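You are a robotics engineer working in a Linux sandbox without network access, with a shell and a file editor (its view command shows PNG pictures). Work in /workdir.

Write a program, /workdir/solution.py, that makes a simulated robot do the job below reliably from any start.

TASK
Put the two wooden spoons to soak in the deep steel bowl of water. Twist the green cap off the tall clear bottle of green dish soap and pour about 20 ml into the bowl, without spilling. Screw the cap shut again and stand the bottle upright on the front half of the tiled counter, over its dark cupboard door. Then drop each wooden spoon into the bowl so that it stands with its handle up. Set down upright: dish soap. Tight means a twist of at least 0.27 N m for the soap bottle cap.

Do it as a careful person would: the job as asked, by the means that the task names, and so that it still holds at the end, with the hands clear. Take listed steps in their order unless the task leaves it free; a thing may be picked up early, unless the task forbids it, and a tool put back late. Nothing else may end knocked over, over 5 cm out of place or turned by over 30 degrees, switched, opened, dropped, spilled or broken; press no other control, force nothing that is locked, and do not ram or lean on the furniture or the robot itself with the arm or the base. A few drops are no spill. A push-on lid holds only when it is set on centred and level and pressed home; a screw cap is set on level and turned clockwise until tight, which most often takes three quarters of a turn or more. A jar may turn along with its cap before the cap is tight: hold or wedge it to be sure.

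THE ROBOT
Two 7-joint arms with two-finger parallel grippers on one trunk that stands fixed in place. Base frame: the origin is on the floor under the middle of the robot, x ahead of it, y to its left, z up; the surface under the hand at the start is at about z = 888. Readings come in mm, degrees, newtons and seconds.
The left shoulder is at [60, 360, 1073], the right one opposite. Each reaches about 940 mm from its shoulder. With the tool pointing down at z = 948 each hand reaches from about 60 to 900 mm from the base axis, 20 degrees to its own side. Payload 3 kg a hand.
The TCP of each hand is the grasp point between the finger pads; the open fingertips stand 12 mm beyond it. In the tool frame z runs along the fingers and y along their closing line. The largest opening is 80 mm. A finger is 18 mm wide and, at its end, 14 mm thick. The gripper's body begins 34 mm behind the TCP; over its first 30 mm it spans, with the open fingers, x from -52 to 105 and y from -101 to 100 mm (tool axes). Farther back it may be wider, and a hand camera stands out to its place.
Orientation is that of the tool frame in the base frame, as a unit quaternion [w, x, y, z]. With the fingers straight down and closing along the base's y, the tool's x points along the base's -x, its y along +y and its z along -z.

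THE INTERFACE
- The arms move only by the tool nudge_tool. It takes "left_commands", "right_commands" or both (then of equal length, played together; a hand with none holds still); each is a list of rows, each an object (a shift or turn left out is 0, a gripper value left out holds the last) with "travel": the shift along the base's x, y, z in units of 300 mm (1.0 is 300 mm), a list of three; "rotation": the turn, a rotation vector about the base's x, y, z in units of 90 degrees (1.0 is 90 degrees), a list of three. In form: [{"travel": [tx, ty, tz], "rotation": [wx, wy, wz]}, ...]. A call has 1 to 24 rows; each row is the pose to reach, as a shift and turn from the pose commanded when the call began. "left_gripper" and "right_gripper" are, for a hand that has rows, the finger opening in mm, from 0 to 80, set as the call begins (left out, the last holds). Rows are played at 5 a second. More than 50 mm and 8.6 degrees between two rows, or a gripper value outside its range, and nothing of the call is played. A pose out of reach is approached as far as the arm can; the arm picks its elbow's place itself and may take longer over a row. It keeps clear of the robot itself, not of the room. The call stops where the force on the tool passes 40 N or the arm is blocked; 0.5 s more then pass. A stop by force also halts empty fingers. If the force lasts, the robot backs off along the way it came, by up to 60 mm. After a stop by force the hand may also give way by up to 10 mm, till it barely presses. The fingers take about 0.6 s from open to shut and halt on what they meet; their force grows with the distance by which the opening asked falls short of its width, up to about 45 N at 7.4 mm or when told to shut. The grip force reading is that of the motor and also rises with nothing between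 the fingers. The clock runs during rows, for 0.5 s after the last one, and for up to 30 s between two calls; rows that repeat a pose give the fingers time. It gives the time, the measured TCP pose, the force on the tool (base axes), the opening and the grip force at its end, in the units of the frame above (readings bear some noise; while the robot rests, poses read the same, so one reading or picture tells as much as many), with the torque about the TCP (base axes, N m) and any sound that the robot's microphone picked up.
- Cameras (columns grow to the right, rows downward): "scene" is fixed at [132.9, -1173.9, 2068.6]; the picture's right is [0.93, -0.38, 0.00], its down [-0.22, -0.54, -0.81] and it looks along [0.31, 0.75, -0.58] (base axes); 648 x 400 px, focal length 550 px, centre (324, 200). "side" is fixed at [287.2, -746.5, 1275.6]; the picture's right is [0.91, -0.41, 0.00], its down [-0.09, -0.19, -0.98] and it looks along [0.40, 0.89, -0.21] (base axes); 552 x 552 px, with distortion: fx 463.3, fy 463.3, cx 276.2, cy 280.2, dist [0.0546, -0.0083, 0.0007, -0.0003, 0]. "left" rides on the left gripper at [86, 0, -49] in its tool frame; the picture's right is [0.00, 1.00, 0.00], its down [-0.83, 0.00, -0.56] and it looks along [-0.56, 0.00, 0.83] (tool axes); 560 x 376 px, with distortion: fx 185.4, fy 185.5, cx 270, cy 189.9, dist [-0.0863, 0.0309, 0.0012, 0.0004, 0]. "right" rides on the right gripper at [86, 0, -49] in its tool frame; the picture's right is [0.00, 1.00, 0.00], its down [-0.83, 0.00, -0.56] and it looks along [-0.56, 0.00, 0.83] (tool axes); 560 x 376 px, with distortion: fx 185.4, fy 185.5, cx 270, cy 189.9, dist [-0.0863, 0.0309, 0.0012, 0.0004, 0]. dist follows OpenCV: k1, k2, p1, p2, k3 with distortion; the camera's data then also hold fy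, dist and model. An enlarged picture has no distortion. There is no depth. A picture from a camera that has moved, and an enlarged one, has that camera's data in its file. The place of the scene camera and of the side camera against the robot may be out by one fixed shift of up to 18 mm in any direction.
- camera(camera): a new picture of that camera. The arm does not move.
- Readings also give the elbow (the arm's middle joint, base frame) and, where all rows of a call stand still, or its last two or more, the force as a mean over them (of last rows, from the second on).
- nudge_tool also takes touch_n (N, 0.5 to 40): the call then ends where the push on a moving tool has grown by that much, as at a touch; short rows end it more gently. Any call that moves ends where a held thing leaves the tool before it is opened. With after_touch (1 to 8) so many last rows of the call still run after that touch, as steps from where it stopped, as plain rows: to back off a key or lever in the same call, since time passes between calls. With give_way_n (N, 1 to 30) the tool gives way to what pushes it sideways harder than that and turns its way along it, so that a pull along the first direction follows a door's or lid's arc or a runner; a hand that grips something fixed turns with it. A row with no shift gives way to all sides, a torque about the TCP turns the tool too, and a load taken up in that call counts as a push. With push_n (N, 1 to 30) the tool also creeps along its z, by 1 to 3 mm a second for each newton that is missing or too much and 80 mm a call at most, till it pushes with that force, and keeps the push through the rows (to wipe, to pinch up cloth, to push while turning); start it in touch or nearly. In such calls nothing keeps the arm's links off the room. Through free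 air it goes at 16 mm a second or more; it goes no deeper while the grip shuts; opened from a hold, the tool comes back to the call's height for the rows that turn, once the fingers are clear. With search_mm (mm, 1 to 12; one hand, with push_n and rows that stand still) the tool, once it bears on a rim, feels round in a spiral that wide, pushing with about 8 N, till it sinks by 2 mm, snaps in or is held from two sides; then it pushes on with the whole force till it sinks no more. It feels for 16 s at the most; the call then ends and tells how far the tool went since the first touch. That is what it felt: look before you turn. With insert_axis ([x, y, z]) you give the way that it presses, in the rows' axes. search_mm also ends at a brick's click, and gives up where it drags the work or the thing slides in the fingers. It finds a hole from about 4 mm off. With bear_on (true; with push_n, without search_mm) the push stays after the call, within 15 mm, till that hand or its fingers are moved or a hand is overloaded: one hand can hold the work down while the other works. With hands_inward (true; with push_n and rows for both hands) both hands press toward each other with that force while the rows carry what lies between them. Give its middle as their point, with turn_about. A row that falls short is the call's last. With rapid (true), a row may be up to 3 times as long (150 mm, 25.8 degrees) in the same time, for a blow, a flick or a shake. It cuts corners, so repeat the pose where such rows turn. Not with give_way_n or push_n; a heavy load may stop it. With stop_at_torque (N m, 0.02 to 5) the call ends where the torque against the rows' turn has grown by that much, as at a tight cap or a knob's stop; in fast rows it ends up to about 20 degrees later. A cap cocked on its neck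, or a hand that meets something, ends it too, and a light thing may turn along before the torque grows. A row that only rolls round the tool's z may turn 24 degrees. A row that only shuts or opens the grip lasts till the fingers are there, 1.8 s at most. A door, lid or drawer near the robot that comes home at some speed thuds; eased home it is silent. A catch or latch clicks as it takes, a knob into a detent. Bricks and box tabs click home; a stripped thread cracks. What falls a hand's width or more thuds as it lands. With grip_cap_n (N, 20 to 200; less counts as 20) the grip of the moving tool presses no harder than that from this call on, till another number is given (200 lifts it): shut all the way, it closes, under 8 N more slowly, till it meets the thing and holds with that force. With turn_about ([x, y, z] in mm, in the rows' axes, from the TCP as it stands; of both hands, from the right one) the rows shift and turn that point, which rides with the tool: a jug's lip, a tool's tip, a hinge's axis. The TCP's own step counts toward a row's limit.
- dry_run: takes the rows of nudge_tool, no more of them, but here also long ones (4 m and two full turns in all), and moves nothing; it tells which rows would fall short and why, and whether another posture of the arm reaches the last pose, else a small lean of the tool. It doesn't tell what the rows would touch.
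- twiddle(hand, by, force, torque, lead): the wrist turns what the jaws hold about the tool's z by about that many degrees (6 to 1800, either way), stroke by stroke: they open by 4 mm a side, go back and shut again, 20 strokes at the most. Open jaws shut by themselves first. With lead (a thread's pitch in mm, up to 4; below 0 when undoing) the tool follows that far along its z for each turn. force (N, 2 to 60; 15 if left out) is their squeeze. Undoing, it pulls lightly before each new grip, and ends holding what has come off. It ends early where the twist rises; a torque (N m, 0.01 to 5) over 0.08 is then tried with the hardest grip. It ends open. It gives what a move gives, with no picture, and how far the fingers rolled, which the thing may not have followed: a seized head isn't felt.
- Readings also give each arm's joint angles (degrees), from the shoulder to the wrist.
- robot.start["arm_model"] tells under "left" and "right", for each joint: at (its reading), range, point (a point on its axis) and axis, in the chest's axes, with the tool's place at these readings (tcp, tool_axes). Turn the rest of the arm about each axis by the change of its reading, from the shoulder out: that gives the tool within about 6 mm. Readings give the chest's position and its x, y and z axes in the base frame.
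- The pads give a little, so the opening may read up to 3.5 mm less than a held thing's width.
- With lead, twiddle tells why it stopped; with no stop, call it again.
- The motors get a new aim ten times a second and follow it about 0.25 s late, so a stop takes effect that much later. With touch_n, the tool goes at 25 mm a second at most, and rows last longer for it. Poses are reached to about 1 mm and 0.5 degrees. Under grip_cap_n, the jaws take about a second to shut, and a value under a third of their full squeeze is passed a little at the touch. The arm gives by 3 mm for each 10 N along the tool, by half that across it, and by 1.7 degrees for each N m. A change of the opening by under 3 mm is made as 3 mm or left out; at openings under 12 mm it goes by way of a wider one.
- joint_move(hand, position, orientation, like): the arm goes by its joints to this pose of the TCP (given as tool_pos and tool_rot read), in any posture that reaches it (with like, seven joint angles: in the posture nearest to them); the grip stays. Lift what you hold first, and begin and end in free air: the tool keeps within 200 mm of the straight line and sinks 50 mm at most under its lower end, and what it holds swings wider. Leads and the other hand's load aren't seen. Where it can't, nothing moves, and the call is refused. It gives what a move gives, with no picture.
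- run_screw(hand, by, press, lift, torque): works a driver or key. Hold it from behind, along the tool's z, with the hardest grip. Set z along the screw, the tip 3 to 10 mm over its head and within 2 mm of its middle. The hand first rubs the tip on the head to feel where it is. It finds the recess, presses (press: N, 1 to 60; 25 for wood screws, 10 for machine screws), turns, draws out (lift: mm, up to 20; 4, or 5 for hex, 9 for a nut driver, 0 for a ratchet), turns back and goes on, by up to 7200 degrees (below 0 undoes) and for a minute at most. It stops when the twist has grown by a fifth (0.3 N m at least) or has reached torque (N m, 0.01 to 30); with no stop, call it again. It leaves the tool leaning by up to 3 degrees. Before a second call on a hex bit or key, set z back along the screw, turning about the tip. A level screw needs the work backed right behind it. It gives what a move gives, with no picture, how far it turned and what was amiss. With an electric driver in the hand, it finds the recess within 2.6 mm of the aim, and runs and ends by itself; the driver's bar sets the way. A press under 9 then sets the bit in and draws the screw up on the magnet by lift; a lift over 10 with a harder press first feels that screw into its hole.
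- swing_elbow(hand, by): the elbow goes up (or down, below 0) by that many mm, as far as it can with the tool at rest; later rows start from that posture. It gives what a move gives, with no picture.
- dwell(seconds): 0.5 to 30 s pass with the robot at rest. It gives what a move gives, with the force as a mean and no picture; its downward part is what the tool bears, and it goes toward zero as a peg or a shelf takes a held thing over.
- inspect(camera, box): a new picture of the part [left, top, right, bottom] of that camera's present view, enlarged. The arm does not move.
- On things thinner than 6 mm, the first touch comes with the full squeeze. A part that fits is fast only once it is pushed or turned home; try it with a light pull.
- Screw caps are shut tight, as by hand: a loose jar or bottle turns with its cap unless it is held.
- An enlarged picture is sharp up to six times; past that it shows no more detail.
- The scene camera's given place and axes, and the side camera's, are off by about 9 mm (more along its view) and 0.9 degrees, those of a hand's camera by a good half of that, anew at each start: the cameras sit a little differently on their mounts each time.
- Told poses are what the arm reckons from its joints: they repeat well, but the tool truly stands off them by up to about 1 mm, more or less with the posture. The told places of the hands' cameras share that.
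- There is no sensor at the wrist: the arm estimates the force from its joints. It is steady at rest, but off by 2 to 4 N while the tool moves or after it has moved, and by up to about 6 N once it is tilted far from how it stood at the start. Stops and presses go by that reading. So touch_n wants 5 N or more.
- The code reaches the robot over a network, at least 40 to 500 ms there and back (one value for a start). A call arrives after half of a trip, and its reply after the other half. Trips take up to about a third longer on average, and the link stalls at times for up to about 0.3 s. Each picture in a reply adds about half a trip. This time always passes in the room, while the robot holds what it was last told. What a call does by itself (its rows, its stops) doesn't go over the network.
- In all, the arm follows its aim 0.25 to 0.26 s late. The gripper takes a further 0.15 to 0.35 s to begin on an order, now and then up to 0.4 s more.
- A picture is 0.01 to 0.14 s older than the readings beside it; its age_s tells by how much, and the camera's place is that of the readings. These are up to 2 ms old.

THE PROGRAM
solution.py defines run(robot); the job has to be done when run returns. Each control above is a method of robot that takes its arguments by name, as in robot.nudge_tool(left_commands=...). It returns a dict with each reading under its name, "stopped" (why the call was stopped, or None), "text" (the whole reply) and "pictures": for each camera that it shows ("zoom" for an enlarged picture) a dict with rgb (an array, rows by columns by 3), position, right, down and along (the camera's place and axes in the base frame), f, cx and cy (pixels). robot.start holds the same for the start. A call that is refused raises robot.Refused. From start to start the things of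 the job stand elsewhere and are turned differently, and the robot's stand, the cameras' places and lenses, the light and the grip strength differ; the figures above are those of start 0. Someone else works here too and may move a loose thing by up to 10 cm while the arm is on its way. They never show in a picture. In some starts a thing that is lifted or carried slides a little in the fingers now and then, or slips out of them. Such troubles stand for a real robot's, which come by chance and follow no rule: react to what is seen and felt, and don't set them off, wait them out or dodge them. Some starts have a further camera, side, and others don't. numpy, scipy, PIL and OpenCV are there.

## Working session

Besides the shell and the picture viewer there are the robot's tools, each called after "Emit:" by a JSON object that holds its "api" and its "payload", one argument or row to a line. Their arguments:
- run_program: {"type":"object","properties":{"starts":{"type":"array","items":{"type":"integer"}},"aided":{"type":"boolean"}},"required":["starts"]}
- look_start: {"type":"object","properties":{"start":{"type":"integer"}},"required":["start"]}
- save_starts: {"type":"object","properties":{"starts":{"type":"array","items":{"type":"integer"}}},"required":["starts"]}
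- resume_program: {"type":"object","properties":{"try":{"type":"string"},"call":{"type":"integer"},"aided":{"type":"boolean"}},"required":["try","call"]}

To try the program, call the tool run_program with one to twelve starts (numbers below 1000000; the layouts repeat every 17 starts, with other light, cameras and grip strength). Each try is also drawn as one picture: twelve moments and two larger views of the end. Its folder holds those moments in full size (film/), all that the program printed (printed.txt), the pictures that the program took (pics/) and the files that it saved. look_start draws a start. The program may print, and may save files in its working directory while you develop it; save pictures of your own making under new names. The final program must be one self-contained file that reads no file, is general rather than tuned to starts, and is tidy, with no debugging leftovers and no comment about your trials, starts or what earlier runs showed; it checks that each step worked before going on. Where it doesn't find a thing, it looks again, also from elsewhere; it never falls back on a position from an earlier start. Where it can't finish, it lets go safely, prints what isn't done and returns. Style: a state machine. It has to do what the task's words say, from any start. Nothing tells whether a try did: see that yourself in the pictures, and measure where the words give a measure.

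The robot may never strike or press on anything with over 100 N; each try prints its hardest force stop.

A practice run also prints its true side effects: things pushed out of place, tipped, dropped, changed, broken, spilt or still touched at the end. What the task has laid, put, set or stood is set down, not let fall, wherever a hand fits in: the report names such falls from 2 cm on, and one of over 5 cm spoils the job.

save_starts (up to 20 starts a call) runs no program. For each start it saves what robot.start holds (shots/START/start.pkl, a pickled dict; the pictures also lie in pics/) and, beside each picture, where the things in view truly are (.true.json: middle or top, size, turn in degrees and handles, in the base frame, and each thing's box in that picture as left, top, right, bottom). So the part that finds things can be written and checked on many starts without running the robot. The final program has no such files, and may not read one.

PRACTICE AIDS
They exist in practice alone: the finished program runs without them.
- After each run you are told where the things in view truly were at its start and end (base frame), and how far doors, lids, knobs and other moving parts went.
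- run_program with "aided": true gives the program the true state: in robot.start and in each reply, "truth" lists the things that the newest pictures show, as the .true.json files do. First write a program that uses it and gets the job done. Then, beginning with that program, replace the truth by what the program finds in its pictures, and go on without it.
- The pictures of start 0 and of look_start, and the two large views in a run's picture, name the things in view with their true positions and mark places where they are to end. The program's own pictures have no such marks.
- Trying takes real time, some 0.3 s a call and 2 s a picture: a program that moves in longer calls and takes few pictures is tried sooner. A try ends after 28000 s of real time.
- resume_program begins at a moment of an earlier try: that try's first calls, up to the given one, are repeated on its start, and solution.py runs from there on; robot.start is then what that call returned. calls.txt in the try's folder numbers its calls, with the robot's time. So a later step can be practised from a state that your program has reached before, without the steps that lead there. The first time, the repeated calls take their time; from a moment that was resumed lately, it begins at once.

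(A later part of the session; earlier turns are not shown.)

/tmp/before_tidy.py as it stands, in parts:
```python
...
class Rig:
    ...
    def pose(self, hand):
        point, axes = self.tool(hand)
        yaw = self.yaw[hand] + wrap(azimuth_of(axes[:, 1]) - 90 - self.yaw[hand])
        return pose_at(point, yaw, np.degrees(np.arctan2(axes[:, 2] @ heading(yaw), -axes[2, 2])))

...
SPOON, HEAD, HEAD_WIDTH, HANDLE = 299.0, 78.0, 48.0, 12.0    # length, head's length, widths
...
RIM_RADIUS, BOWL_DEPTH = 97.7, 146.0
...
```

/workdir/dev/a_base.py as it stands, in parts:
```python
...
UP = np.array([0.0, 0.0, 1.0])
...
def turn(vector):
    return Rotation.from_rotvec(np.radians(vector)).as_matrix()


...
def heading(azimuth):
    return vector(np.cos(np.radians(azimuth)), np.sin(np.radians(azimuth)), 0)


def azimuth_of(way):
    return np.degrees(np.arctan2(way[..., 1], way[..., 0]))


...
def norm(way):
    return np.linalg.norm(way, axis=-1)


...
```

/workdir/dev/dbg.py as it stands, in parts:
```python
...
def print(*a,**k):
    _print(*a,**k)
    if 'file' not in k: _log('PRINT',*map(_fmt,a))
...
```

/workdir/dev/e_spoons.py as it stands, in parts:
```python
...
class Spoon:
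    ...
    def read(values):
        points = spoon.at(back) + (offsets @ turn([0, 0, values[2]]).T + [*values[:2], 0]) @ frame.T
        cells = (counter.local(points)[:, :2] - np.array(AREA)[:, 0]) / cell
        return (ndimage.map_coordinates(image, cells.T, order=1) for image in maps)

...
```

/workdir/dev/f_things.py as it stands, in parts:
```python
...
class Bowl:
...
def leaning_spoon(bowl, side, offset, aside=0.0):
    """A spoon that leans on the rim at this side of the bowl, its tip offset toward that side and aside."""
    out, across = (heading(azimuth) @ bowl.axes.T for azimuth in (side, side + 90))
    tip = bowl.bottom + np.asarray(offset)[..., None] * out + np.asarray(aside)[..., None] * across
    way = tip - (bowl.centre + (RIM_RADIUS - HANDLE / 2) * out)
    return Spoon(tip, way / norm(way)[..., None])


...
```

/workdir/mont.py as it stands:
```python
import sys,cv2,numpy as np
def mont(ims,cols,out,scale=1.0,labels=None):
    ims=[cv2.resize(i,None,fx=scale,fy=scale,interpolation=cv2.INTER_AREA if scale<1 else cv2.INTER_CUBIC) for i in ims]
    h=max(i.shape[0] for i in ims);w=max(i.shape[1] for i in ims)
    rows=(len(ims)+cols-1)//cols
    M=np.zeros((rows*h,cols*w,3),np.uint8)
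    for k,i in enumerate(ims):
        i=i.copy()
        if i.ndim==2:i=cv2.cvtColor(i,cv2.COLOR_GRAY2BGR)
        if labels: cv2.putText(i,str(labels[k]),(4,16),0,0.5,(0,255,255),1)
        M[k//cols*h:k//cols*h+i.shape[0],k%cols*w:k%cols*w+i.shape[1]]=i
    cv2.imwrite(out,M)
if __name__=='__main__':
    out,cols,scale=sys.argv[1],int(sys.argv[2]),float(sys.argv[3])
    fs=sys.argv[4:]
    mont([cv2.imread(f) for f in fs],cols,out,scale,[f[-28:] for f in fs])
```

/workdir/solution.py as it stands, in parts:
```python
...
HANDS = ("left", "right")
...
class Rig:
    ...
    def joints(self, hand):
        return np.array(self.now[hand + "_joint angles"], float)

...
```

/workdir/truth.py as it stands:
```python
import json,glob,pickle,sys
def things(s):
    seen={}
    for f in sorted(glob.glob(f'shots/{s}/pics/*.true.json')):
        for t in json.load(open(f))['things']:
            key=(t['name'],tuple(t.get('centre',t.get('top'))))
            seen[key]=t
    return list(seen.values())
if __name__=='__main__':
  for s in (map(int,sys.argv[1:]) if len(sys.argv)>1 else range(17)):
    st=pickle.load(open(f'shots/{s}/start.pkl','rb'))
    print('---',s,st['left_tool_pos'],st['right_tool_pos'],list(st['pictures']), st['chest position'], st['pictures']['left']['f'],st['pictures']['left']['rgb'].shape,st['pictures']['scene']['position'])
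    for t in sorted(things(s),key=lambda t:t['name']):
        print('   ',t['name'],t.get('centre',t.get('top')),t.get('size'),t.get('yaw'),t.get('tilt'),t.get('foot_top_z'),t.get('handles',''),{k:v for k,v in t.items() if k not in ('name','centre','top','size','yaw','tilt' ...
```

```bash
cd /workdir && cat dev/fake.py dev/t5.py dev/load.py; sed -n '50,102p' dev/a_base.py
```

```text
exec(open('dev/load.py').read())
class Fake:
    def __init__(s,st):
        s.arms={h:Arm(st,h) for h in HANDS}; s.q={h:np.array(st[h+'_joint angles']) for h in HANDS}
        r=Rig.__new__(Rig); r.now=st; r.yaw=dict.fromkeys(HANDS,0.); s.p={h:r.pose(h) for h in HANDS}
    def pose(s,h): return s.p[h]
    def joints(s,h): return s.q[h]
    def reach(s,h,*poses,**k):
        for b in poses:
            for p in between(s.p[h],b,30,8): s.q[h]=s.arms[h].follow(s.q[h][None],p[None])[0][0]
            s.p[h]=b
def scene(n):
    st=pickle.load(open(f'shots/{n}/start.pkl','rb')); A=things(n); T={t['name']:t for t in A}; G=np.array(T['tiled counter'].get('centre',T['tiled counter'].get('top')))
    C=Counter(G[0],G[1],0); rig=Fake(st); P=Planner(rig,st,C); bowl=Bowl(C.place(106,-379,23),(8.3,-1))
    spoons=[Spoon(at_height(np.array(t['centre']),894)+heading(t['yaw'])*149.5,heading(t['yaw'])) for t in A if t['name']=='wooden spoon']
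    P.put('bowl',(bowl.centre+15*UP,100,103))
    rig.reach('right',pose_at(C.place(-60,-400,345))); rig.reach('left',pose_at(C.place(-60,-90,350)))
    return C,rig,P,bowl,spoons,at_height(np.array(T['dish soap bottle']['centre']),TOP)
def why(P,h,q,load=NO_LOAD):
    c,r=P.arms[h].balls(q[None],load); l=P.counter.local(c)[0]; out=[]
    for n,pr in [*P.things.items(),('top',WORKTOP)]:
        for k,p in enumerate(pr):
            d=prism_distance(l,p[None])-r[0]; out.append((round(float(d.min())),n,k,int(d.argmin())))
    return sorted(out)[:3],'slack %.0f'%P.arms[h].slack(q)
exec(open('dev/fake.py').read())
for n in map(int,sys.argv[1:]) if len(sys.argv)>1 else range(17):
    C,rig,P,bowl,spoons,B=scene(n); P.put_spoons('flat spoons',spoons); foot,az=plan_work(P,bowl,spoons)
    P.put("bottle", (foot + 215 * UP, 215, 40), (foot + 280 * UP, 70, 22))
    for o in HANDS: rig.reach(o,pose_at([min(330,C.origin[0]-130), 400 if o == "left" else -450, 1300]))
    line=f'L{n} G{C.origin[:2]} foot{C.local(foot)[:2]}'; tried=[]; standing=[]; t=time.time()
    for k in range(7):
        if not spoons: break
        try: w=plan_spoons(P,bowl,spoons,standing,tried); state,sp,h=w['state'],w['spoon'],w['hand']
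        except Trouble as e: line+='\n   FAIL'; break
        spoons=[s for s in spoons if s is not sp]
        line+=f"\n   {state[:5]} {h[0]} {C.local(sp.at(149.5))[:2].round()} {azimuth_of(sp.way):.0f} m{w['merit']:.2f} d{w['back']} f{w['flip']} r{w['rake']}"
        if state=='soak_spoon':
            line+=f" s{w['side']} g{w['gap']}"; standing.append(leaning_spoon(bowl,w['side'],-30)); tried=[]
        elif state=='shift_spoon':
            tried.append(sp); tip=w['put'][:3]+axes_of(w['put'])@w['tip']; spoons.append(Spoon(tip,heading(w['put'][3]-90*(1-w['flip'])))); line+=f" lift{w['lift']} draw{w['draw']}"
        else:
            c=sp.at(w['back'])+(w['drawn']-w['grip'])[:3]*0.85; d=sp.at(50)-c; d/=norm(d); spoons.append(Spoon(sp.at(50)+50*d,d))
    print(line,' %.0fs'%(time.time()-t),flush=True)
import sys; sys.path.insert(0,'.'); sys.path.insert(0,'dev')
import glob as _g
for _f in sorted(_g.glob('dev/[a-z]_*.py')): exec(compile(open(_f).read(),_f,'exec'))
NOHOOK=1; exec(open('dev/dbg.py').read())
from truth import things
from mont import mont
def L(d,n): return pickle.load(open(f'runs/{d}/{n}.pkl','rb'))
def poseof(r,h):
    b=Rig.__new__(Rig); b.now=r; return b.tool(h)
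_m={}
def mountof(d,h):
    import os
    f=f'runs/{d}/{h}_mount.pkl'
    if not os.path.exists(f):
        (a,r),(o,_)=L(d,h+'_f0'),L(d,h+'_f80'); pickle.dump(find_mount(View(a),View(o),poseof(r,h))[0],open(f,'wb'))
    return pickle.load(open(f,'rb'))
def LV(d,n,h):
    p,r=L(d,n); f,r2=L(d,h+'_full'); t=tile_colour(View(f,poseof(r2,h)[1]@mountof(d,h)),counterof(d)); return View(p,poseof(r,h)[1]@mountof(d,h),t)
def counterof(d):
    o,yaw=L(d,'counter'); return Counter(o[0],o[1],yaw)
def u8(a,k,o=128): return np.clip(o+a*k,0,255).astype(np.uint8)[::-1,::-1].copy()
def RV(f):
    d,p,r=pickle.load(open(f,'rb')); v=View.__new__(View); v.__dict__=d; v.pose=p; v.now=r; return v
import glob,re
def jobat(f):
    d=f.rsplit('/',1)[0]; n=int(re.search(r'/v(\d+)',f)[1])
    st=[f for f in sorted(glob.glob(d+'/state_[0-9]*.pkl')) if int(f[-7:-4])<n]; return _load(open(st[-1],'rb').read())[1]
def tile(ims,w,cols,out='v/st.png'):
    ims=[cv2.resize(i if i.ndim==3 else cv2.cvtColor(i,cv2.COLOR_GRAY2BGR),(w,int(w*i.shape[0]/i.shape[1]))) for i in ims]
    H=max(i.shape[0] for i in ims); ims=[np.pad(i,((0,H-i.shape[0]),(0,0),(0,0))) for i in ims]; ims+=[ims[0]*0]*(-len(ims)%cols)
    cv2.imwrite(out,np.vstack([np.hstack(ims[i:i+cols]) for i in range(0,len(ims),cols)]))
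def G1(p): return sorted(glob.glob('runs/'+p+'*'))[0]
def norm(way):
    return np.linalg.norm(way, axis=-1)


def at_height(point, z):
    return vector(point[..., 0], point[..., 1], z)


def pose_at(point, yaw=0.0, lean=0.0):
    return vector(*np.moveaxis(np.asarray(point), -1, 0), yaw, lean)


def moved(pose, shift):
    return pose_at(pose[..., :3] + shift, pose[..., 3], pose[..., 4])


def axes_of(pose):
    """The tool's x, y and z axes, as the columns of a matrix."""
    ahead, lean = heading(pose[..., 3]), np.radians(pose[..., 4:])
    return np.stack([-np.cos(lean) * ahead - np.sin(lean) * UP, np.cross(UP, ahead),
                     np.sin(lean) * ahead - np.cos(lean) * UP], -1)


def carrying(point, target, yaw, lean):
    """The pose that brings a point of the tool frame to the target."""
    pose = pose_at(target, yaw, lean)
    return moved(pose, -(axes_of(pose) @ np.asarray(point, float)[..., None])[..., 0])


def between(a, b, step, swing):
    """Poses along the straight way from pose a (left out) to pose b."""
    change = b - a
    count = np.max(np.maximum(norm(change[..., :3]) / step, norm(change[..., 3:]) / swing))
    return [a + change * share for share in np.linspace(0, 1, max(int(np.ceil(count)), 1) + 1)[1:]]


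def choices(*options):
    """Every combination of the options, as one flat array for each."""
    return [values.ravel() for values in np.meshgrid(*options, indexing="ij")]


def grid(rectangle, cell):
    return np.meshgrid(*(np.arange(low, high, cell) for low, high in rectangle), indexing="ij")


def corners(centre, reach):
    return centre + vector(*choices((-1, 1), (-1, 1), (-1, 1))) * reach


def polish(cost, guess, steps):
    """The nearest minimum of cost."""
    simplex = np.array(guess) + np.eye(len(guess) + 1, len(guess)) * steps
    return optimize.minimize(cost, guess, method="Nelder-Mead", options={"initial_simplex": simplex, "xatol": 0.02})
```

```bash
cd /workdir && sed -n '110,237p' dev/f_things.py; cat dev/c_view.py | sed -n '1,107p'
```

```text
            centre, match = best_place(middle + height * UP, 70, 3.0, lambda places: score(places + ring))
            best = max(best, (match, *centre, *tilt))
    fit = polish(lambda values: -score(Bowl(values[:3], values[3:]).rim()[None])[0], best[1:], 2)
    return Bowl(fit.x[:3], fit.x[3:]), -fit.fun


def leaning_spoon(bowl, side, offset, aside=0.0):
    """A spoon that leans on the rim at this side of the bowl, its tip offset toward that side and aside."""
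    out, across = (heading(azimuth) @ bowl.axes.T for azimuth in (side, side + 90))
    tip = bowl.bottom + np.asarray(offset)[..., None] * out + np.asarray(aside)[..., None] * across
    way = tip - (bowl.centre + (RIM_RADIUS - HANDLE / 2) * out)
    return Spoon(tip, way / norm(way)[..., None])


def find_standing(view, bowl):
    """Up to two spoons that lean on the rim, by their handles: lines of warmer colour that end as a spoon does."""
    spoons = leaning_spoon(bowl, *choices(np.arange(0, 360, 2), np.arange(-48, 9, 8), np.arange(-40, 41, 5)))
    distances = np.arange(110, SPOON - 5, 6)
    points = spoons.tip[:, None] - distances[:, None] * spoons.way[:, None]
    (red, _, blue), sight = np.moveaxis(view.colours(), -1, 0), points - view.eye
    aside = np.cross(sight / norm(sight)[..., None], spoons.way[:, None])
    lengths = 6 * norm(aside)    # as they appear
    aside /= norm(aside)[..., None]
    left, *on, right = (view.sample(points + mm * aside, red - blue)[0] for mm in (-11, -2, 2, 11))
    on = np.minimum(*on)
    contrast = (np.clip((on - np.maximum(left, right)) / 0.08, 0, 1)    # one side may be the other handle
                + np.clip((on - np.minimum(left, right)) / 0.08, 0, 1) * (on > 0.05)) / 2
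    depth = (bowl.centre - points) @ bowl.axes[:, 2]
    through_rim = points + sight * (depth / (sight @ bowl.axes[:, 2]))[..., None]
    lengths *= (depth <= 0) | (norm(through_rim - bowl.centre) < RIM_RADIUS - 5)
    found = []
    for _ in range(2):
        matches = ((contrast - 0.4) * lengths).sum(1) / 100
        best = np.argmax(matches)
        if matches[best] < 0.22:
            break
        found.append(Spoon(spoons.tip[best], spoons.way[best], matches[best]))
        normal = np.cross(spoons.tip[best] - view.eye, spoons.way[best])
        contrast = np.where(abs(sight @ normal) / norm(normal) > 10, contrast, 0.3)
    return found


def pool_size(height):
    return np.array([np.interp(height, POOL[:, 0], POOL[:, i]) for i in (1, 2)])


def soap_volume(level):
    area = np.pi * pool_size(np.linspace(POOL[0, 0], level, 100)).prod(0).mean()
    return float(area * (level - POOL[0, 0]) / SOAP_PER_ML)


def find_soap(view, foot, azimuth):
    """Fit the outline of the soap in the standing bottle.

    Returns its volume, how far it lies from foot toward azimuth, and the misfit.
    """
    green = cv2.GaussianBlur(greenness(view), (0, 0), 1.0)
    green -= np.median(green)
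    labels, count = ndimage.label(ndimage.binary_opening(green > 0.07, iterations=3))
    if not count:
        return None, None, np.inf
    soap = labels == 1 + np.argmax(np.bincount(labels.ravel())[1:])
    ways = RING[:, :2].T
    seen = (np.argwhere(soap)[:, ::-1] @ ways).max(0)
    pixel = norm(view.eye - foot) / view.lens[0, 0]

    def misfit(values):
        level, ahead, up, size, twist = values
        rings = [RING * [*pool_size(z), 0] + z * UP for z in (POOL[0, 0], min(level, POOL[1, 0]), level)]
        shape = size * np.concatenate(rings) @ turn([0, 0, azimuth + twist]).T
        outline = view.project(foot + shape + ahead * heading(azimuth) + up * UP)
        return np.r_[((outline @ ways).max(0) - seen) * pixel, 0.1 * twist, 30 * (size - 1)]

    fit = optimize.least_squares(misfit, [15, 0, 0, 1, 0], loss="soft_l1", f_scale=0.3)
    return soap_volume(fit.x[0]), fit.x[1], float(abs(fit.fun).mean())


class Label:
    """Follows the bottle's slips in the fingers by the print on its label, which faces the hand's camera.

    The slide is in the tool's axes; the pivot is the angle by which the bottle tips further than the hand.
    """

    def __init__(self, view, tool):
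        self.slide, self.pivot = np.zeros(3), 0.0
        read = self.reader(view, tool)
        self.coarse, self.fine = (read(self.points(cell)) for cell in (0.8, 0.4))

    @staticmethod
    def points(cell, margin=0.0):
        x, y = grid(((-24 - margin, 57 + margin), (-9 - margin / 4, 9 + margin / 4)), cell)
        return vector(x, y, np.interp(x, *LABEL) + y * y / 26)

    @staticmethod
    def reader(view, tool):
        image = view.colours()[..., 0]

        def read(points):
            flat = cv2.GaussianBlur(view.sample(tool[0] + points @ tool[1].T, image)[0], (0, 0), 1.0)
            flat -= cv2.GaussianBlur(flat, (0, 0), 2.0)
            return flat / np.sqrt(cv2.GaussianBlur(flat * flat, (0, 0), 6.0) + 1e-5)

        return read

    def follow(self, view, tool):
        """Update slide and pivot from a new picture, if it shows the label. Returns the match."""
        read, points, wide = self.reader(view, tool), self.points(0.4), self.points(0.8, 6.4)

        def mismatch(values):
            return -np.corrcoef(read(points @ turn([0, -values[3], 0]).T + values[:3]).ravel(), self.fine.ravel())[0, 1]

        def guesses(along):
            for pivot, depth in zip(*choices(self.pivot + np.arange(-9, 9.1, 0.6), np.arange(-4, 6.1, 0.4))):
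                axes, slide = turn([0, -pivot, 0]), self.slide + [along, 0, depth]
                match = cv2.matchTemplate(read(wide @ axes.T + slide), self.coarse, cv2.TM_CCOEFF_NORMED)
                i, j = np.unravel_index(np.argmax(match), match.shape)
                yield match[i, j], *(slide + axes @ [0.8 * i - 6.4, 0.8 * j - 1.6, 0]), pivot

        fit = polish(mismatch, [*self.slide, self.pivot], 0.3)
        if -fit.fun < 0.45 or abs(fit.x[3] - self.pivot) > 0.35 or norm(fit.x[:3] - self.slide) > 1.1:
            for along in (0, -11, 11, -22, 22):
                fits = [polish(mismatch, guess[1:], 0.3) for guess in sorted(guesses(along))[-4:]]
                fit = min(fit, *fits, key=lambda fit: fit.fun)
                if -fit.fun > 0.45:
                    break
        if -fit.fun > 0.35:
            self.slide, self.pivot = fit.x[:3], fit.x[3]
        return -fit.fun


# ---------------------------------------------------------------- pictures

class View:
    """A picture with its camera model."""

    def __init__(self, picture, shift=0.0, tiles=np.zeros(3)):
        self.rgb, self.tiles = np.asarray(picture["rgb"]), tiles
        self.size = np.array(self.rgb.shape[1::-1])
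        self.eye = np.array(picture["position"], float) + shift
        self.axes = np.array([picture["right"], picture["down"], picture["along"]], float)
        self.lens = np.array([[picture["f"], 0, picture["cx"]],
                              [0, picture.get("fy", picture["f"]), picture["cy"]], [0, 0, 1]], float)
        self.dist = np.array(picture.get("dist", np.zeros(5)), float)

    def project(self, points):
        local = (np.asarray(points, float) - self.eye) @ self.axes.T
        flat = np.clip(local[..., :2] / np.maximum(local[..., 2:], 1e-3), -6, 6)
        x, y = flat[..., 0], flat[..., 1]
        k1, k2, p1, p2, k3 = self.dist
        r2 = x * x + y * y
        gain = 1 + r2 * (k1 + r2 * (k2 + r2 * k3))
        bent = np.stack([x * gain + 2 * p1 * x * y + p2 * (r2 + 2 * x * x),
                         y * gain + 2 * p2 * x * y + p1 * (r2 + 2 * y * y)], -1)
        return bent * self.lens.diagonal()[:2] + self.lens[:2, 2]

    def sample(self, points, image):
        """The image at a grid of points, and which of them the picture holds."""
        pixels = self.project(points).astype(np.float32)
        seen = ((pixels >= 0) & (pixels <= self.size - 1)).all(-1)
        return cv2.remap(image.astype(np.float32), pixels[..., 0], pixels[..., 1], cv2.INTER_LINEAR,
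                         borderMode=cv2.BORDER_REPLICATE), seen

    def colours(self):
        """Logarithms of the red, green and blue values, counted from those of the tiles."""
        return np.log(cv2.GaussianBlur(self.rgb.astype(np.float32), (0, 0), 0.8) + 5) - self.tiles


class Eyes:
    """The two hand cameras, with their true mounts and the tiles' colour in each."""

    def __init__(self, rig):
        self.rig = rig
        self.mount = {hand: np.zeros(3) for hand in HANDS}
        self.tiles = {hand: np.zeros(3) for hand in HANDS}
        self.lens = {hand: View(rig.now["pictures"][hand]) for hand in HANDS}
        self.facing = {hand: self.lens[hand].axes @ rig.tool(hand)[1] for hand in HANDS}

    def view(self, hand, picture):
        return View(picture, self.rig.tool(hand)[1] @ self.mount[hand], self.tiles[hand])

    def whole(self, hand):
        return self.view(hand, self.rig.call("camera", camera=hand)["pictures"][hand])

    def zoom(self, hand, points):
        """An enlarged picture that holds the points."""
        lens, (point, axes) = self.lens[hand], self.rig.tool(hand)
        lens.eye, lens.axes = point + axes @ (CAMERA_AT + self.mount[hand]), self.facing[hand] @ axes.T
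        pixels = lens.project(points)
        low = np.clip(pixels.min(0), 0, lens.size - 20)
        high = np.clip(pixels.max(0), low + 20, lens.size)
        box = [int(edge) for edge in (*low, *high)]
        return self.view(hand, self.rig.call("inspect", camera=hand, box=box)["pictures"]["zoom"])

    def calibrate(self, hand):
        """Find the camera's mount by a look at the fingers. Returns whether that worked."""
        self.mount[hand] = np.zeros(3)
        point, axes = self.rig.tool(hand)
        box = point + corners(np.array([9, 0, 4]), [0, 30, 28]) @ axes.T
        self.rig.grip(hand, 0)
        self.rig.wait(0.5)
        shut = self.zoom(hand, box)
        self.rig.grip(hand, 80)
        self.rig.wait(0.5)
        self.mount[hand], match = find_mount(shut, self.zoom(hand, box), (point, axes))
        return match > 0.55


def find_mount(shut, opened, tool):
    """How far a hand camera sits from its told place (tool axes), by the outline of the shut fingers."""
    face, tip, pad, back, length, cell = 9.0, 12.0, 8.1, 12.8, 15.2, 0.2
    z, y = grid(((-30, 36), (-34, 34)), cell)
    plane = tool[0] + vector(face, y, z) @ tool[1].T
    slopes = [np.gradient(cv2.GaussianBlur(view.sample(plane, view.colours()[..., 1])[0], (0, 0), 1.5))
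              for view in (shut, opened)]
    across, ends, sides = (np.tanh(slope / 0.1) for slope in (
        slopes[0][1], abs(slopes[0][0]) - abs(slopes[1][0]), abs(slopes[0][1]) - abs(slopes[1][1])))
    best = (-np.inf,)
    for scale in np.arange(0.78, 1.3, 0.005):
        dz, dy = (axis / scale for axis in grid(((-22, 2), (-18, 18)), cell))
        beside = (dz < -1) & (dz > 1 - length)

        def line(offset):
            return np.maximum(0, 1 - abs(offset) * scale / cell)

        marks = ((-across, line(dy + pad) * beside), (across, line(dy - pad) * beside),
                 (sides, line(abs(dy) - back) * beside), (ends, line(dz) * (abs(dy) < back)))
        left, right, backs, tips = (cv2.matchTemplate(image, (mark / mark.sum()).astype(np.float32), cv2.TM_CCORR)
                                    for image, mark in marks)
        match = (2 * np.minimum(left, right) + backs + tips) / 4    # the dark pads show against any background
        i, j = np.unravel_index(np.argmax(match), match.shape)
        if match[i, j] > best[0]:
            best = (match[i, j], scale, y[i, j] + 18, z[i, j] + 22)
    match, scale, y_tip, z_tip = best
    seen = np.array([face, y_tip, z_tip]) - CAMERA_AT
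    return np.array([face, 0, tip]) - seen / scale - CAMERA_AT, float(match)
```

```bash
cd /workdir && cat > /tmp/clr.py <<'E'
exec(open('dev/load.py').read())
bowl=Bowl(np.array([786,-229,911.]),(8.3,-1))
def pts(tip,way):
    side=np.cross(UP,way); side/=norm(side); up=np.cross(way,side)
    b,a=np.meshgrid(np.arange(0,SPOON,3.),np.arange(-24,25,3.)); on=(np.hypot((b-39)/39,a/24)<=1)|((b>39)&(abs(a)<1))
    return tip-b[on][:,None]*way+a[on][:,None]*side
for sh,h in ((0,58),(20,70),(28,70),(28,80),(35,80),(28,95),(40,90)):
    out_=[]
    for s1,s2 in ((62,100),(62,62),(90,90),(60,135),(135,60),(120,90),(150,45),(90,200)):
        f=leaning_spoon(bowl,np.array(s1),-41); F=pts(f.tip,f.way); r=[]
        for droop in (0,5):
            out=heading(s2)@bowl.axes.T; tip=bowl.bottom-12*out+16*UP; rim=bowl.centre+(RIM_RADIUS-20)*out; way=(tip-rim)/norm(tip-rim)
            tip=tip+(h-16)*UP+sh*heading(azimuth_of(f.way)); g=tip-230*way; ax=np.cross(UP,way); ax/=norm(ax); w2=turn(ax*droop)@way
            r.append(min(spatial.distance.cdist(pts(g+230*w2+dz*UP,w2),F).min() for dz in range(0,150,10)))
        out_.append('%2.0f/%2.0f'%tuple(r))
    print(sh,h,out_)
E
python3 /tmp/clr.py; grep -h -A12 '===== soak_spoon' runs/034*/log.txt | grep -m12 truth | cut -c1-200
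```

```text
0 58 [' 5/ 0', '12/ 1', '11/ 1', ' 1/ 1', ' 1/ 1', ' 7/ 1', ' 2/ 3', ' 1/ 1']
20 70 ['27/11', '35/15', '34/15', '20/16', '22/18', '30/13', '22/25', '18/18']
28 70 ['32/18', '41/22', '41/21', '26/22', '28/24', '36/19', '28/31', '25/25']
28 80 ['39/24', '47/27', '47/27', '32/29', '34/31', '42/25', '35/37', '30/30']
35 80 ['44/29', '53/33', '52/33', '38/34', '40/36', '47/31', '40/43', '36/36']
28 95 ['48/32', '56/36', '55/35', '40/38', '44/42', '52/34', '44/47', '39/39']
40 90 ['54/39', '63/43', '62/42', '47/44', '50/46', '58/41', '50/53', '46/46']
   truth ('spoon', ([633, -77, 955], -90, 0))
   truth ('spoon', ([850, -87, 1122], -121, 75))
   truth ('spoon', ([635, 12, 896], 91, 12))
   truth ('spoon', ([635, 12, 956], 91, 12))
   truth ('spoon', ([598, -60, 896], 98, 1))
   truth ('spoon', ([599, -60, 954], 97, 1))
   truth ('spoon', ([638, 33, 896], -90, 1))
   truth ('spoon', ([638, 32, 956], -90, 1))
   truth ('spoon', ([586, -77, 896], 90, 1))
   truth ('spoon', ([586, -77, 955], 90, 1))
   truth ('spoon', ([586, -77, 896], 90, 13))
   truth ('spoon', ([823, -86, 889], -141, 58)) ('spoon', ([586, -77, 955], 89, 13))
```

```bash
cd /workdir && python3 - <<'E'
import glob,re
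for f in sorted(glob.glob('runs/03[0-4]*/log.txt')):
    L=open(f).read().split('\n'); plan=None
    for i,l in enumerate(L):
        if 'plan_spoons' in l and 'soak' in l: plan=l
        m=re.findall(r"\('spoon', \(\[(\d+), (-?\d+), (\d+)\], (-?\d+), (\d+)\)\)",l)
        for x in m:
            if int(x[2])>1050 and int(x[4])>40 and plan:
                p=re.search(r'\[\s*([-\d. ]+)\]',L[i-1]); pose=p[1].split() if p else None
                k=dict(re.findall(r'(back|flip|rake|side|gap)=(\S+)',plan))
                try: pitch=float(k['rake'])-float(k['flip'])*float(pose[4]); print(f[5:18],k,'planned %.0f true %s'%(pitch,x[4]))
                except Exception as e: pass
E
```

```text
030_start10/l {'back': '230', 'flip': '1', 'rake': '12', 'side': '60', 'gap': '50'} planned 75 true 75
030_start10/l {'back': '270', 'flip': '-1', 'rake': '12', 'side': '105', 'gap': '20'} planned 62 true 62
030_start11/l {'back': '250', 'flip': '-1', 'rake': '12', 'side': '45', 'gap': '20'} planned 46 true 49
030_start11/l {'back': '250', 'flip': '-1', 'rake': '12', 'side': '45', 'gap': '20'} planned 65 true 68
030_start12/l {'back': '250', 'flip': '1', 'rake': '0', 'side': '0', 'gap': '50'} planned 64 true 64
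030_start12/l {'back': '250', 'flip': '1', 'rake': '0', 'side': '0', 'gap': '50'} planned 69 true 69
030_start12/l {'back': '270', 'flip': '-1', 'rake': '12', 'side': '60', 'gap': '20'} planned 65 true 66
030_start15/l {'back': '270', 'flip': '-1', 'rake': '12', 'side': '45', 'gap': '20'} planned 43 true 43
030_start15/l {'back': '270', 'flip': '-1', 'rake': '12', 'side': '45', 'gap': '20'} planned 65 true 67
030_start15/l {'back': '205', 'flip': '1', 'rake': '0', 'side': '0', 'gap': '50'} planned 68 true 68
030_start15/l {'back': '205', 'flip': '1', 'rake': '0', 'side': '0', 'gap': '50'} planned 68 true 68
030_start16/l {'back': '270', 'flip': '-1', 'rake': '12', 'side': '60', 'gap': '20'} planned 66 true 67
030_start16/l {'back': '230', 'flip': '-1', 'rake': '0', 'side': '15', 'gap': '50'} planned 66 true 67
030_start16/l {'back': '230', 'flip': '-1', 'rake': '0', 'side': '15', 'gap': '50'} planned 71 true 71
030_start5/lo {'back': '250', 'flip': '1', 'rake': '0', 'side': '0', 'gap': '50'} planned 60 true 61
030_start5/lo {'back': '250', 'flip': '1', 'rake': '0', 'side': '0', 'gap': '50'} planned 69 true 69
030_start5/lo {'back': '230', 'flip': '1', 'rake': '0', 'side': '345', 'gap': '50'} planned 66 true 66
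030_start6/lo {'back': '250', 'flip': '1', 'rake': '12', 'side': '105', 'gap': '20'} planned 61 true 62
030_start6/lo {'back': '205', 'flip': '1', 'rake': '0', 'side': '60', 'gap': '20'} planned 61 true 62
030_start6/lo {'back': '205', 'flip': '1', 'rake': '0', 'side': '60', 'gap': '20'} planned 66 true 67
030_start7/lo {'back': '250', 'flip': '1', 'rake': '0', 'side': '60', 'gap': '20'} planned 65 true 68
030_start7/lo {'back': '270', 'flip': '-1', 'rake': '12', 'side': '105', 'gap': '20'} planned 62 true 63
031_start11/l {'back': '230', 'flip': '-1', 'rake': '0', 'side': '60', 'gap': '20'} planned 56 true 57
031_start11/l {'back': '230', 'flip': '-1', 'rake': '0', 'side': '60', 'gap': '20'} planned 59 true 60
032_start1020 {'back': '270', 'flip': '-1', 'rake': '12', 'side': '60', 'gap': '20'} planned 56 true 56
032_start1020 {'back': '270', 'flip': '-1', 'rake': '12', 'side': '60', 'gap': '20'} planned 64 true 64
032_start1020 {'back': '270', 'flip': '-1', 'rake': '12', 'side': '105', 'gap': '20'} planned 62 true 62
032_start1021 {'back': '250', 'flip': '1', 'rake': '0', 'side': '60', 'gap': '20'} planned 65 true 65
032_start1021 {'back': '270', 'flip': '-1', 'rake': '12', 'side': '105', 'gap': '20'} planned 62 true 62
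032_start1022 {'back': '270', 'flip': '-1', 'rake': '12', 'side': '60', 'gap': '20'} planned 65 true 66
032_start1022 {'back': '270', 'flip': '-1', 'rake': '0', 'side': '45', 'gap': '20'} planned 60 true 61
032_start1022 {'back': '270', 'flip': '-1', 'rake': '0', 'side': '45', 'gap': '20'} planned 65 true 65
032_start1023 {'back': '270', 'flip': '-1', 'rake': '12', 'side': '60', 'gap': '20'} planned 41 true 41
032_start1023 {'back': '270', 'flip': '-1', 'rake': '12', 'side': '60', 'gap': '20'} planned 64 true 64
032_start1023 {'back': '205', 'flip': '1', 'rake': '0', 'side': '45', 'gap': '20'} planned 43 true 44
032_start1023 {'back': '205', 'flip': '1', 'rake': '0', 'side': '45', 'gap': '20'} planned 65 true 65
032_start1025 {'back': '250', 'flip': '1', 'rake': '0', 'side': '45', 'gap': '20'} planned 64 true 64
032_start1026 {'back': '270', 'flip': '-1', 'rake': '22', 'side': '60', 'gap': '20'} planned 66 true 65
032_start1026 {'back': '230', 'flip': '1', 'rake': '0', 'side': '45', 'gap': '20'} planned 65 true 65
032_start1027 {'back': '250', 'flip': '1', 'rake': '0', 'side': '60', 'gap': '20'} planned 65 true 65
032_start1027 {'back': '270', 'flip': '-1', 'rake': '22', 'side': '105', 'gap': '20'} planned 61 true 62
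032_start1028 {'back': '270', 'flip': '-1', 'rake': '12', 'side': '60', 'gap': '20'} planned 65 true 65
032_start1028 {'back': '230', 'flip': '-1', 'rake': '0', 'side': '90', 'gap': '20'} planned 63 true 67
032_start1029 {'back': '270', 'flip': '-1', 'rake': '12', 'side': '45', 'gap': '20'} planned 64 true 65
032_start1029 {'back': '270', 'flip': '-1', 'rake': '12', 'side': '45', 'gap': '20'} planned 65 true 65
032_start1029 {'back': '230', 'flip': '-1', 'rake': '0', 'side': '90', 'gap': '20'} planned 63 true 63
032_start1030 {'back': '250', 'flip': '1', 'rake': '12', 'side': '60', 'gap': '50'} planned 75 true 75
032_start1030 {'back': '270', 'flip': '-1', 'rake': '22', 'side': '90', 'gap': '20'} planned 64 true 64
033_start1025 {'back': '205', 'flip': '-1', 'rake': '22', 'side': '105', 'gap': '20'} planned 65 true 65
034_start1024 {'back': '270', 'flip': '-1', 'rake': '12', 'side': '60', 'gap': '50'} planned 75 true 75
034_start1024 {'back': '205', 'flip': '-1', 'rake': '22', 'side': '45', 'gap': '20'} planned 43 true 44
034_start1024 {'back': '205', 'flip': '-1', 'rake': '22', 'side': '45', 'gap': '20'} planned 65 true 65
034_start1031 {'back': '250', 'flip': '-1', 'rake': '12', 'side': '45', 'gap': '50'} planned 51 true 51
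034_start1031 {'back': '250', 'flip': '-1', 'rake': '12', 'side': '45', 'gap': '50'} planned 73 true 73
034_start1031 {'back': '230', 'flip': '-1', 'rake': '0', 'side': '75', 'gap': '20'} planned 61 true 61
034_start1031 {'back': '230', 'flip': '-1', 'rake': '0', 'side': '75', 'gap': '20'} planned 61 true 61
034_start1032 {'back': '270', 'flip': '-1', 'rake': '12', 'side': '45', 'gap': '20'} planned 43 true 43
034_start1032 {'back': '270', 'flip': '-1', 'rake': '12', 'side': '45', 'gap': '20'} planned 64 true 65
034_start1032 {'back': '270', 'flip': '-1', 'rake': '12', 'side': '75', 'gap': '20'} planned 65 true 65
034_start1033 {'back': '230', 'flip': '1', 'rake': '12', 'side': '45', 'gap': '50'} planned 72 true 73
034_start1033 {'back': '230', 'flip': '1', 'rake': '12', 'side': '45', 'gap': '50'} planned 74 true 75
034_start1033 {'back': '250', 'flip': '-1', 'rake': '0', 'side': '105', 'gap': '20'} planned 64 true 65
034_start1034 {'back': '270', 'flip': '1', 'rake': '-15', 'side': '60', 'gap': '20'} planned 65 true 65
034_start1034 {'back': '230', 'flip': '-1', 'rake': '0', 'side': '60', 'gap': '20'} planned 65 true 65
034_start1034 {'back': '230', 'flip': '-1', 'rake': '0', 'side': '60', 'gap': '20'} planned 66 true 65
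034_start1035 {'back': '270', 'flip': '-1', 'rake': '12', 'side': '45', 'gap': '20'} planned 44 true 44
034_start1035 {'back': '270', 'flip': '-1', 'rake': '12', 'side': '45', 'gap': '20'} planned 62 true 62
034_start1035 {'back': '205', 'flip': '-1', 'rake': '22', 'side': '90', 'gap': '20'} planned 63 true 63
034_start1036 {'back': '270', 'flip': '-1', 'rake': '12', 'side': '60', 'gap': '20'} planned 65 true 65
034_start1036 {'back': '270', 'flip': '-1', 'rake': '12', 'side': '105', 'gap': '20'} planned 64 true 64
034_start2040 {'back': '270', 'flip': '-1', 'rake': '12', 'side': '60', 'gap': '20'} planned 61 true 61
034_start2040 {'back': '270', 'flip': '-1', 'rake': '12', 'side': '60', 'gap': '20'} planned 65 true 65
034_start2040 {'back': '270', 'flip': '-1', 'rake': '22', 'side': '105', 'gap': '20'} planned 62 true 62
034_start2041 {'back': '250', 'flip': '1', 'rake': '0', 'side': '60', 'gap': '20'} planned 64 true 67
034_start2041 {'back': '270', 'flip': '-1', 'rake': '22', 'side': '90', 'gap': '20'} planned 63 true 65
034_start2042 {'back': '270', 'flip': '-1', 'rake': '12', 'side': '60', 'gap': '20'} planned 65 true 65
034_start2042 {'back': '230', 'flip': '-1', 'rake': '0', 'side': '90', 'gap': '20'} planned 63 true 63
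034_start2043 {'back': '270', 'flip': '-1', 'rake': '12', 'side': '45', 'gap': '20'} planned 45 true 45
034_start2043 {'back': '270', 'flip': '-1', 'rake': '12', 'side': '45', 'gap': '20'} planned 65 true 65
034_start2045 {'back': '205', 'flip': '1', 'rake': '12', 'side': '45', 'gap': '50'} planned 74 true 74
034_start2045 {'back': '205', 'flip': '-1', 'rake': '22', 'side': '105', 'gap': '20'} planned 65 true 65
```

```bash
cd /workdir && cat runs/037_start52009/printed.txt | head -20; awk '{printf "%s:%s ", $1, substr($4,1,3)}' runs/037_start52009/calls.txt | cut -c1-1200; cat >> solution.py <<'E'
    for h in HANDS:
        print(h, rig.joints(h).tolist(), rig.pose(h).tolist())
E
```

```text
pour: the bottle can't be brought over the bowl
pour: the bottle can't be brought over the bowl
pour: the bottle can't be brought over the bowl
pour: the bottle can't be brought over the bowl
pour: the bottle can't be brought over the bowl
pour: the bottle can't be brought over the bowl
pour: the bottle can't be brought over the bowl
Not done: pouring 20 ml of soap; standing both spoons in the bowl
1:cam 2:nud 3:nud 4:dwe 5:ins 6:nud 7:dwe 8:ins 9:nud 10:nud 11:dwe 12:ins 13:nud 14:dwe 15:ins 16:cam 17:nud 18:nud 19:joi 20:cam 21:cam 22:ins 23:ins 24:ins 25:ins 26:ins 27:nud 28:ins 29:nud 30:ins 31:ins 32:nud 33:nud 34:ins 35:nud 36:nud 37:nud 38:nud 39:nud 40:nud 41:nud 42:nud 43:ins 44:ins 45:nud 46:nud 47:ins 48:nud 49:ins 50:nud 51:nud 52:ins 53:nud 54:nud 55:ins 56:nud 57:twi 58:ins 59:nud 60:nud 61:nud 62:nud 63:dwe 64:ins 65:nud 66:dwe 67:ins 68:nud 69:dwe 70:ins 71:nud 72:ins 73:nud 74:ins 75:nud 76:dwe 77:ins 78:nud 79:dwe 80:ins 81:nud 82:dwe 83:ins 84:nud 85:ins 86:nud 87:ins 88:nud 89:dwe 90:ins 91:nud 92:dwe 93:ins 94:nud 95:dwe 96:ins 97:nud 98:ins 99:nud 100:ins 101:nud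 102:dwe 103:ins 104:nud 105:dwe 106:ins 107:nud 108:dwe 109:ins 110:nud 111:ins 112:nud 113:ins 114:nud 115:dwe 116:ins 117:nud 118:dwe 119:ins 120:nud 121:dwe 122:ins 123:nud 124:ins 125:nud 126:ins 127:nud 128:dwe 129:ins 130:nud 131:dwe 132:ins 133:nud 134:dwe 135:ins 136:nud 137:ins 138:nud 139:ins 140:nud 141:dwe 142:ins 143:nud 144:dwe 145:ins 146:nud 147:dwe 148:ins 149:nud 150:ins 151:nud 152:ins 153:nud 154:dwe 155:ins 156:nud 157:dwe 158:ins 159:nud 160:dwe 161:ins 162:nud 163:nud 164:
```

Emit:
{"api": "save_starts", "payload": {
  "starts": [52009,31014,31015]
}}

```text
shots/52009: start.pkl, pics/000_scene.true.json, pics/000_right.true.json, pics/000_left.true.json, pics/000_side.true.json
shots/31014: start.pkl, pics/000_scene.true.json, pics/000_right.true.json, pics/000_left.true.json, pics/000_side.true.json
shots/31015: start.pkl, pics/000_scene.true.json, pics/000_right.true.json, pics/000_left.true.json, pics/000_side.true.json
```

Emit:
{"api": "resume_program", "payload": {
  "try": "037_start52009",
  "call": 70,
  "aided": true
}}

```text
start 52009: the program ran to its end; ended at 119 s after 1 calls; force stops 0; side effects: dish soap is still touched; dish soap/cap is still touched; picture: runs/042_start52009/film.png
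truly, at the start (base frame, mm): dish soap bottle middle [430.0, 162.0, 1019.0], turned 61.0 degrees; mixer bowl middle [538.0, -237.0, 835.0], turned -90.0 degrees; tiled counter top [430.0, 150.0, 888.0], turned -90.0 degrees; wooden spoon middle [365.0, -206.0, 896.0], turned -79.0 degrees; wooden spoon middle [783.0, -45.0, 896.0], turned -77.0 degrees; soap bottle cap middle [430.0, 162.0, 1148.0], turned 62.0 degrees; bottle cap middle [652.0, 268.0, 1118.0], turned -90.0 degrees; hand soap pump middle [804.0, 223.0, 1157.0], slid to -0.0 (shut 0.0, open 13.0); almond milk bottle middle [652.0, 268.0, 1000.0], turned -90.0 degrees; hand gel bottle middle [739.0, 164.0, 980.0], turned -50.0 degrees; hand soap bottle middle [805.0, 228.0, 1008.0], turned 170.0 degrees
truly, at the end (base frame, mm): dish soap bottle middle [491.0, 204.0, 1019.0], turned 80.0 degrees; mixer bowl middle [538.0, -237.0, 835.0], turned -90.0 degrees; tiled counter top [430.0, 150.0, 888.0], turned -90.0 degrees; wooden spoon middle [365.0, -206.0, 896.0], turned -79.0 degrees; wooden spoon middle [783.0, -45.0, 896.0], turned -77.0 degrees; soap bottle cap middle [414.0, 234.0, 1074.0], turned -76.0 degrees; almond milk bottle middle [652.0, 268.0, 1000.0], turned -90.0 degrees; bottle cap middle [652.0, 268.0, 1118.0], turned -90.0 degrees; hand gel bottle middle [739.0, 164.0, 980.0], turned -50.0 degrees; hand soap bottle middle [805.0, 228.0, 1008.0], turned 170.0 degrees; bottle brush middle [805.0, 298.0, 1052.0], turned -90.0 degrees; small jar middle [805.0, 298.0, 953.0], turned -90.0 degrees; hand soap pump middle [804.0, 223.0, 1157.0], slid to -0.0 (shut 0.0, open 13.0); small water jug middle [511.0, 568.0, 915.0], turned 60.0 degrees; hand sink hot tap middle [679.0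, -159.0, 947.0], turned to 0.0 degrees (shut 0.0, open 90.0); frozen hash brown middle [700.0, 530.0, 876.0], turned -10.0 degrees
truly, parts that move: hand soap pump slides from 0 (shut) to 13 (open) mm: -0 at the start, -0 to -0 on the way, -0 at the end; hand sink cold tap turns from 0 (shut) to 90 (open) degrees: 0 at the start, 0 to 0 on the way, 0 at the end; hand sink hot tap turns from 0 (shut) to 90 (open) degrees: 0 at the start, 0 to 0 on the way, 0 at the end
left [ 413.5  234.8 1075.3  -20.8    3.8] 30.7 [0.1, -0.3, 0.5]
right [ 490.3  196.4  988.  -101.   -90. ] 38.9 [1.0, -0.4, 2.2]
[('r bowl', [538.0, -237.0, 835.0], -90.0, 8), (' spoon', [365.0, -206.0, 896.0], -79.0, 0), (' spoon', [783.0, -45.0, 896.0], -77.0, 0)]
left [16.8, -33.4, 2.6, 151.2, 1.8, 58.3, -2.6] [413.5, 234.8, 1075.3, -20.7531168914187, 3.844593461865726]
right [20.9, 27.9, 26.1, 116.3, 135.7, 53.0, 15.9] [490.3, 196.4, 988.0, -101.01095571595668, -90.0]
```

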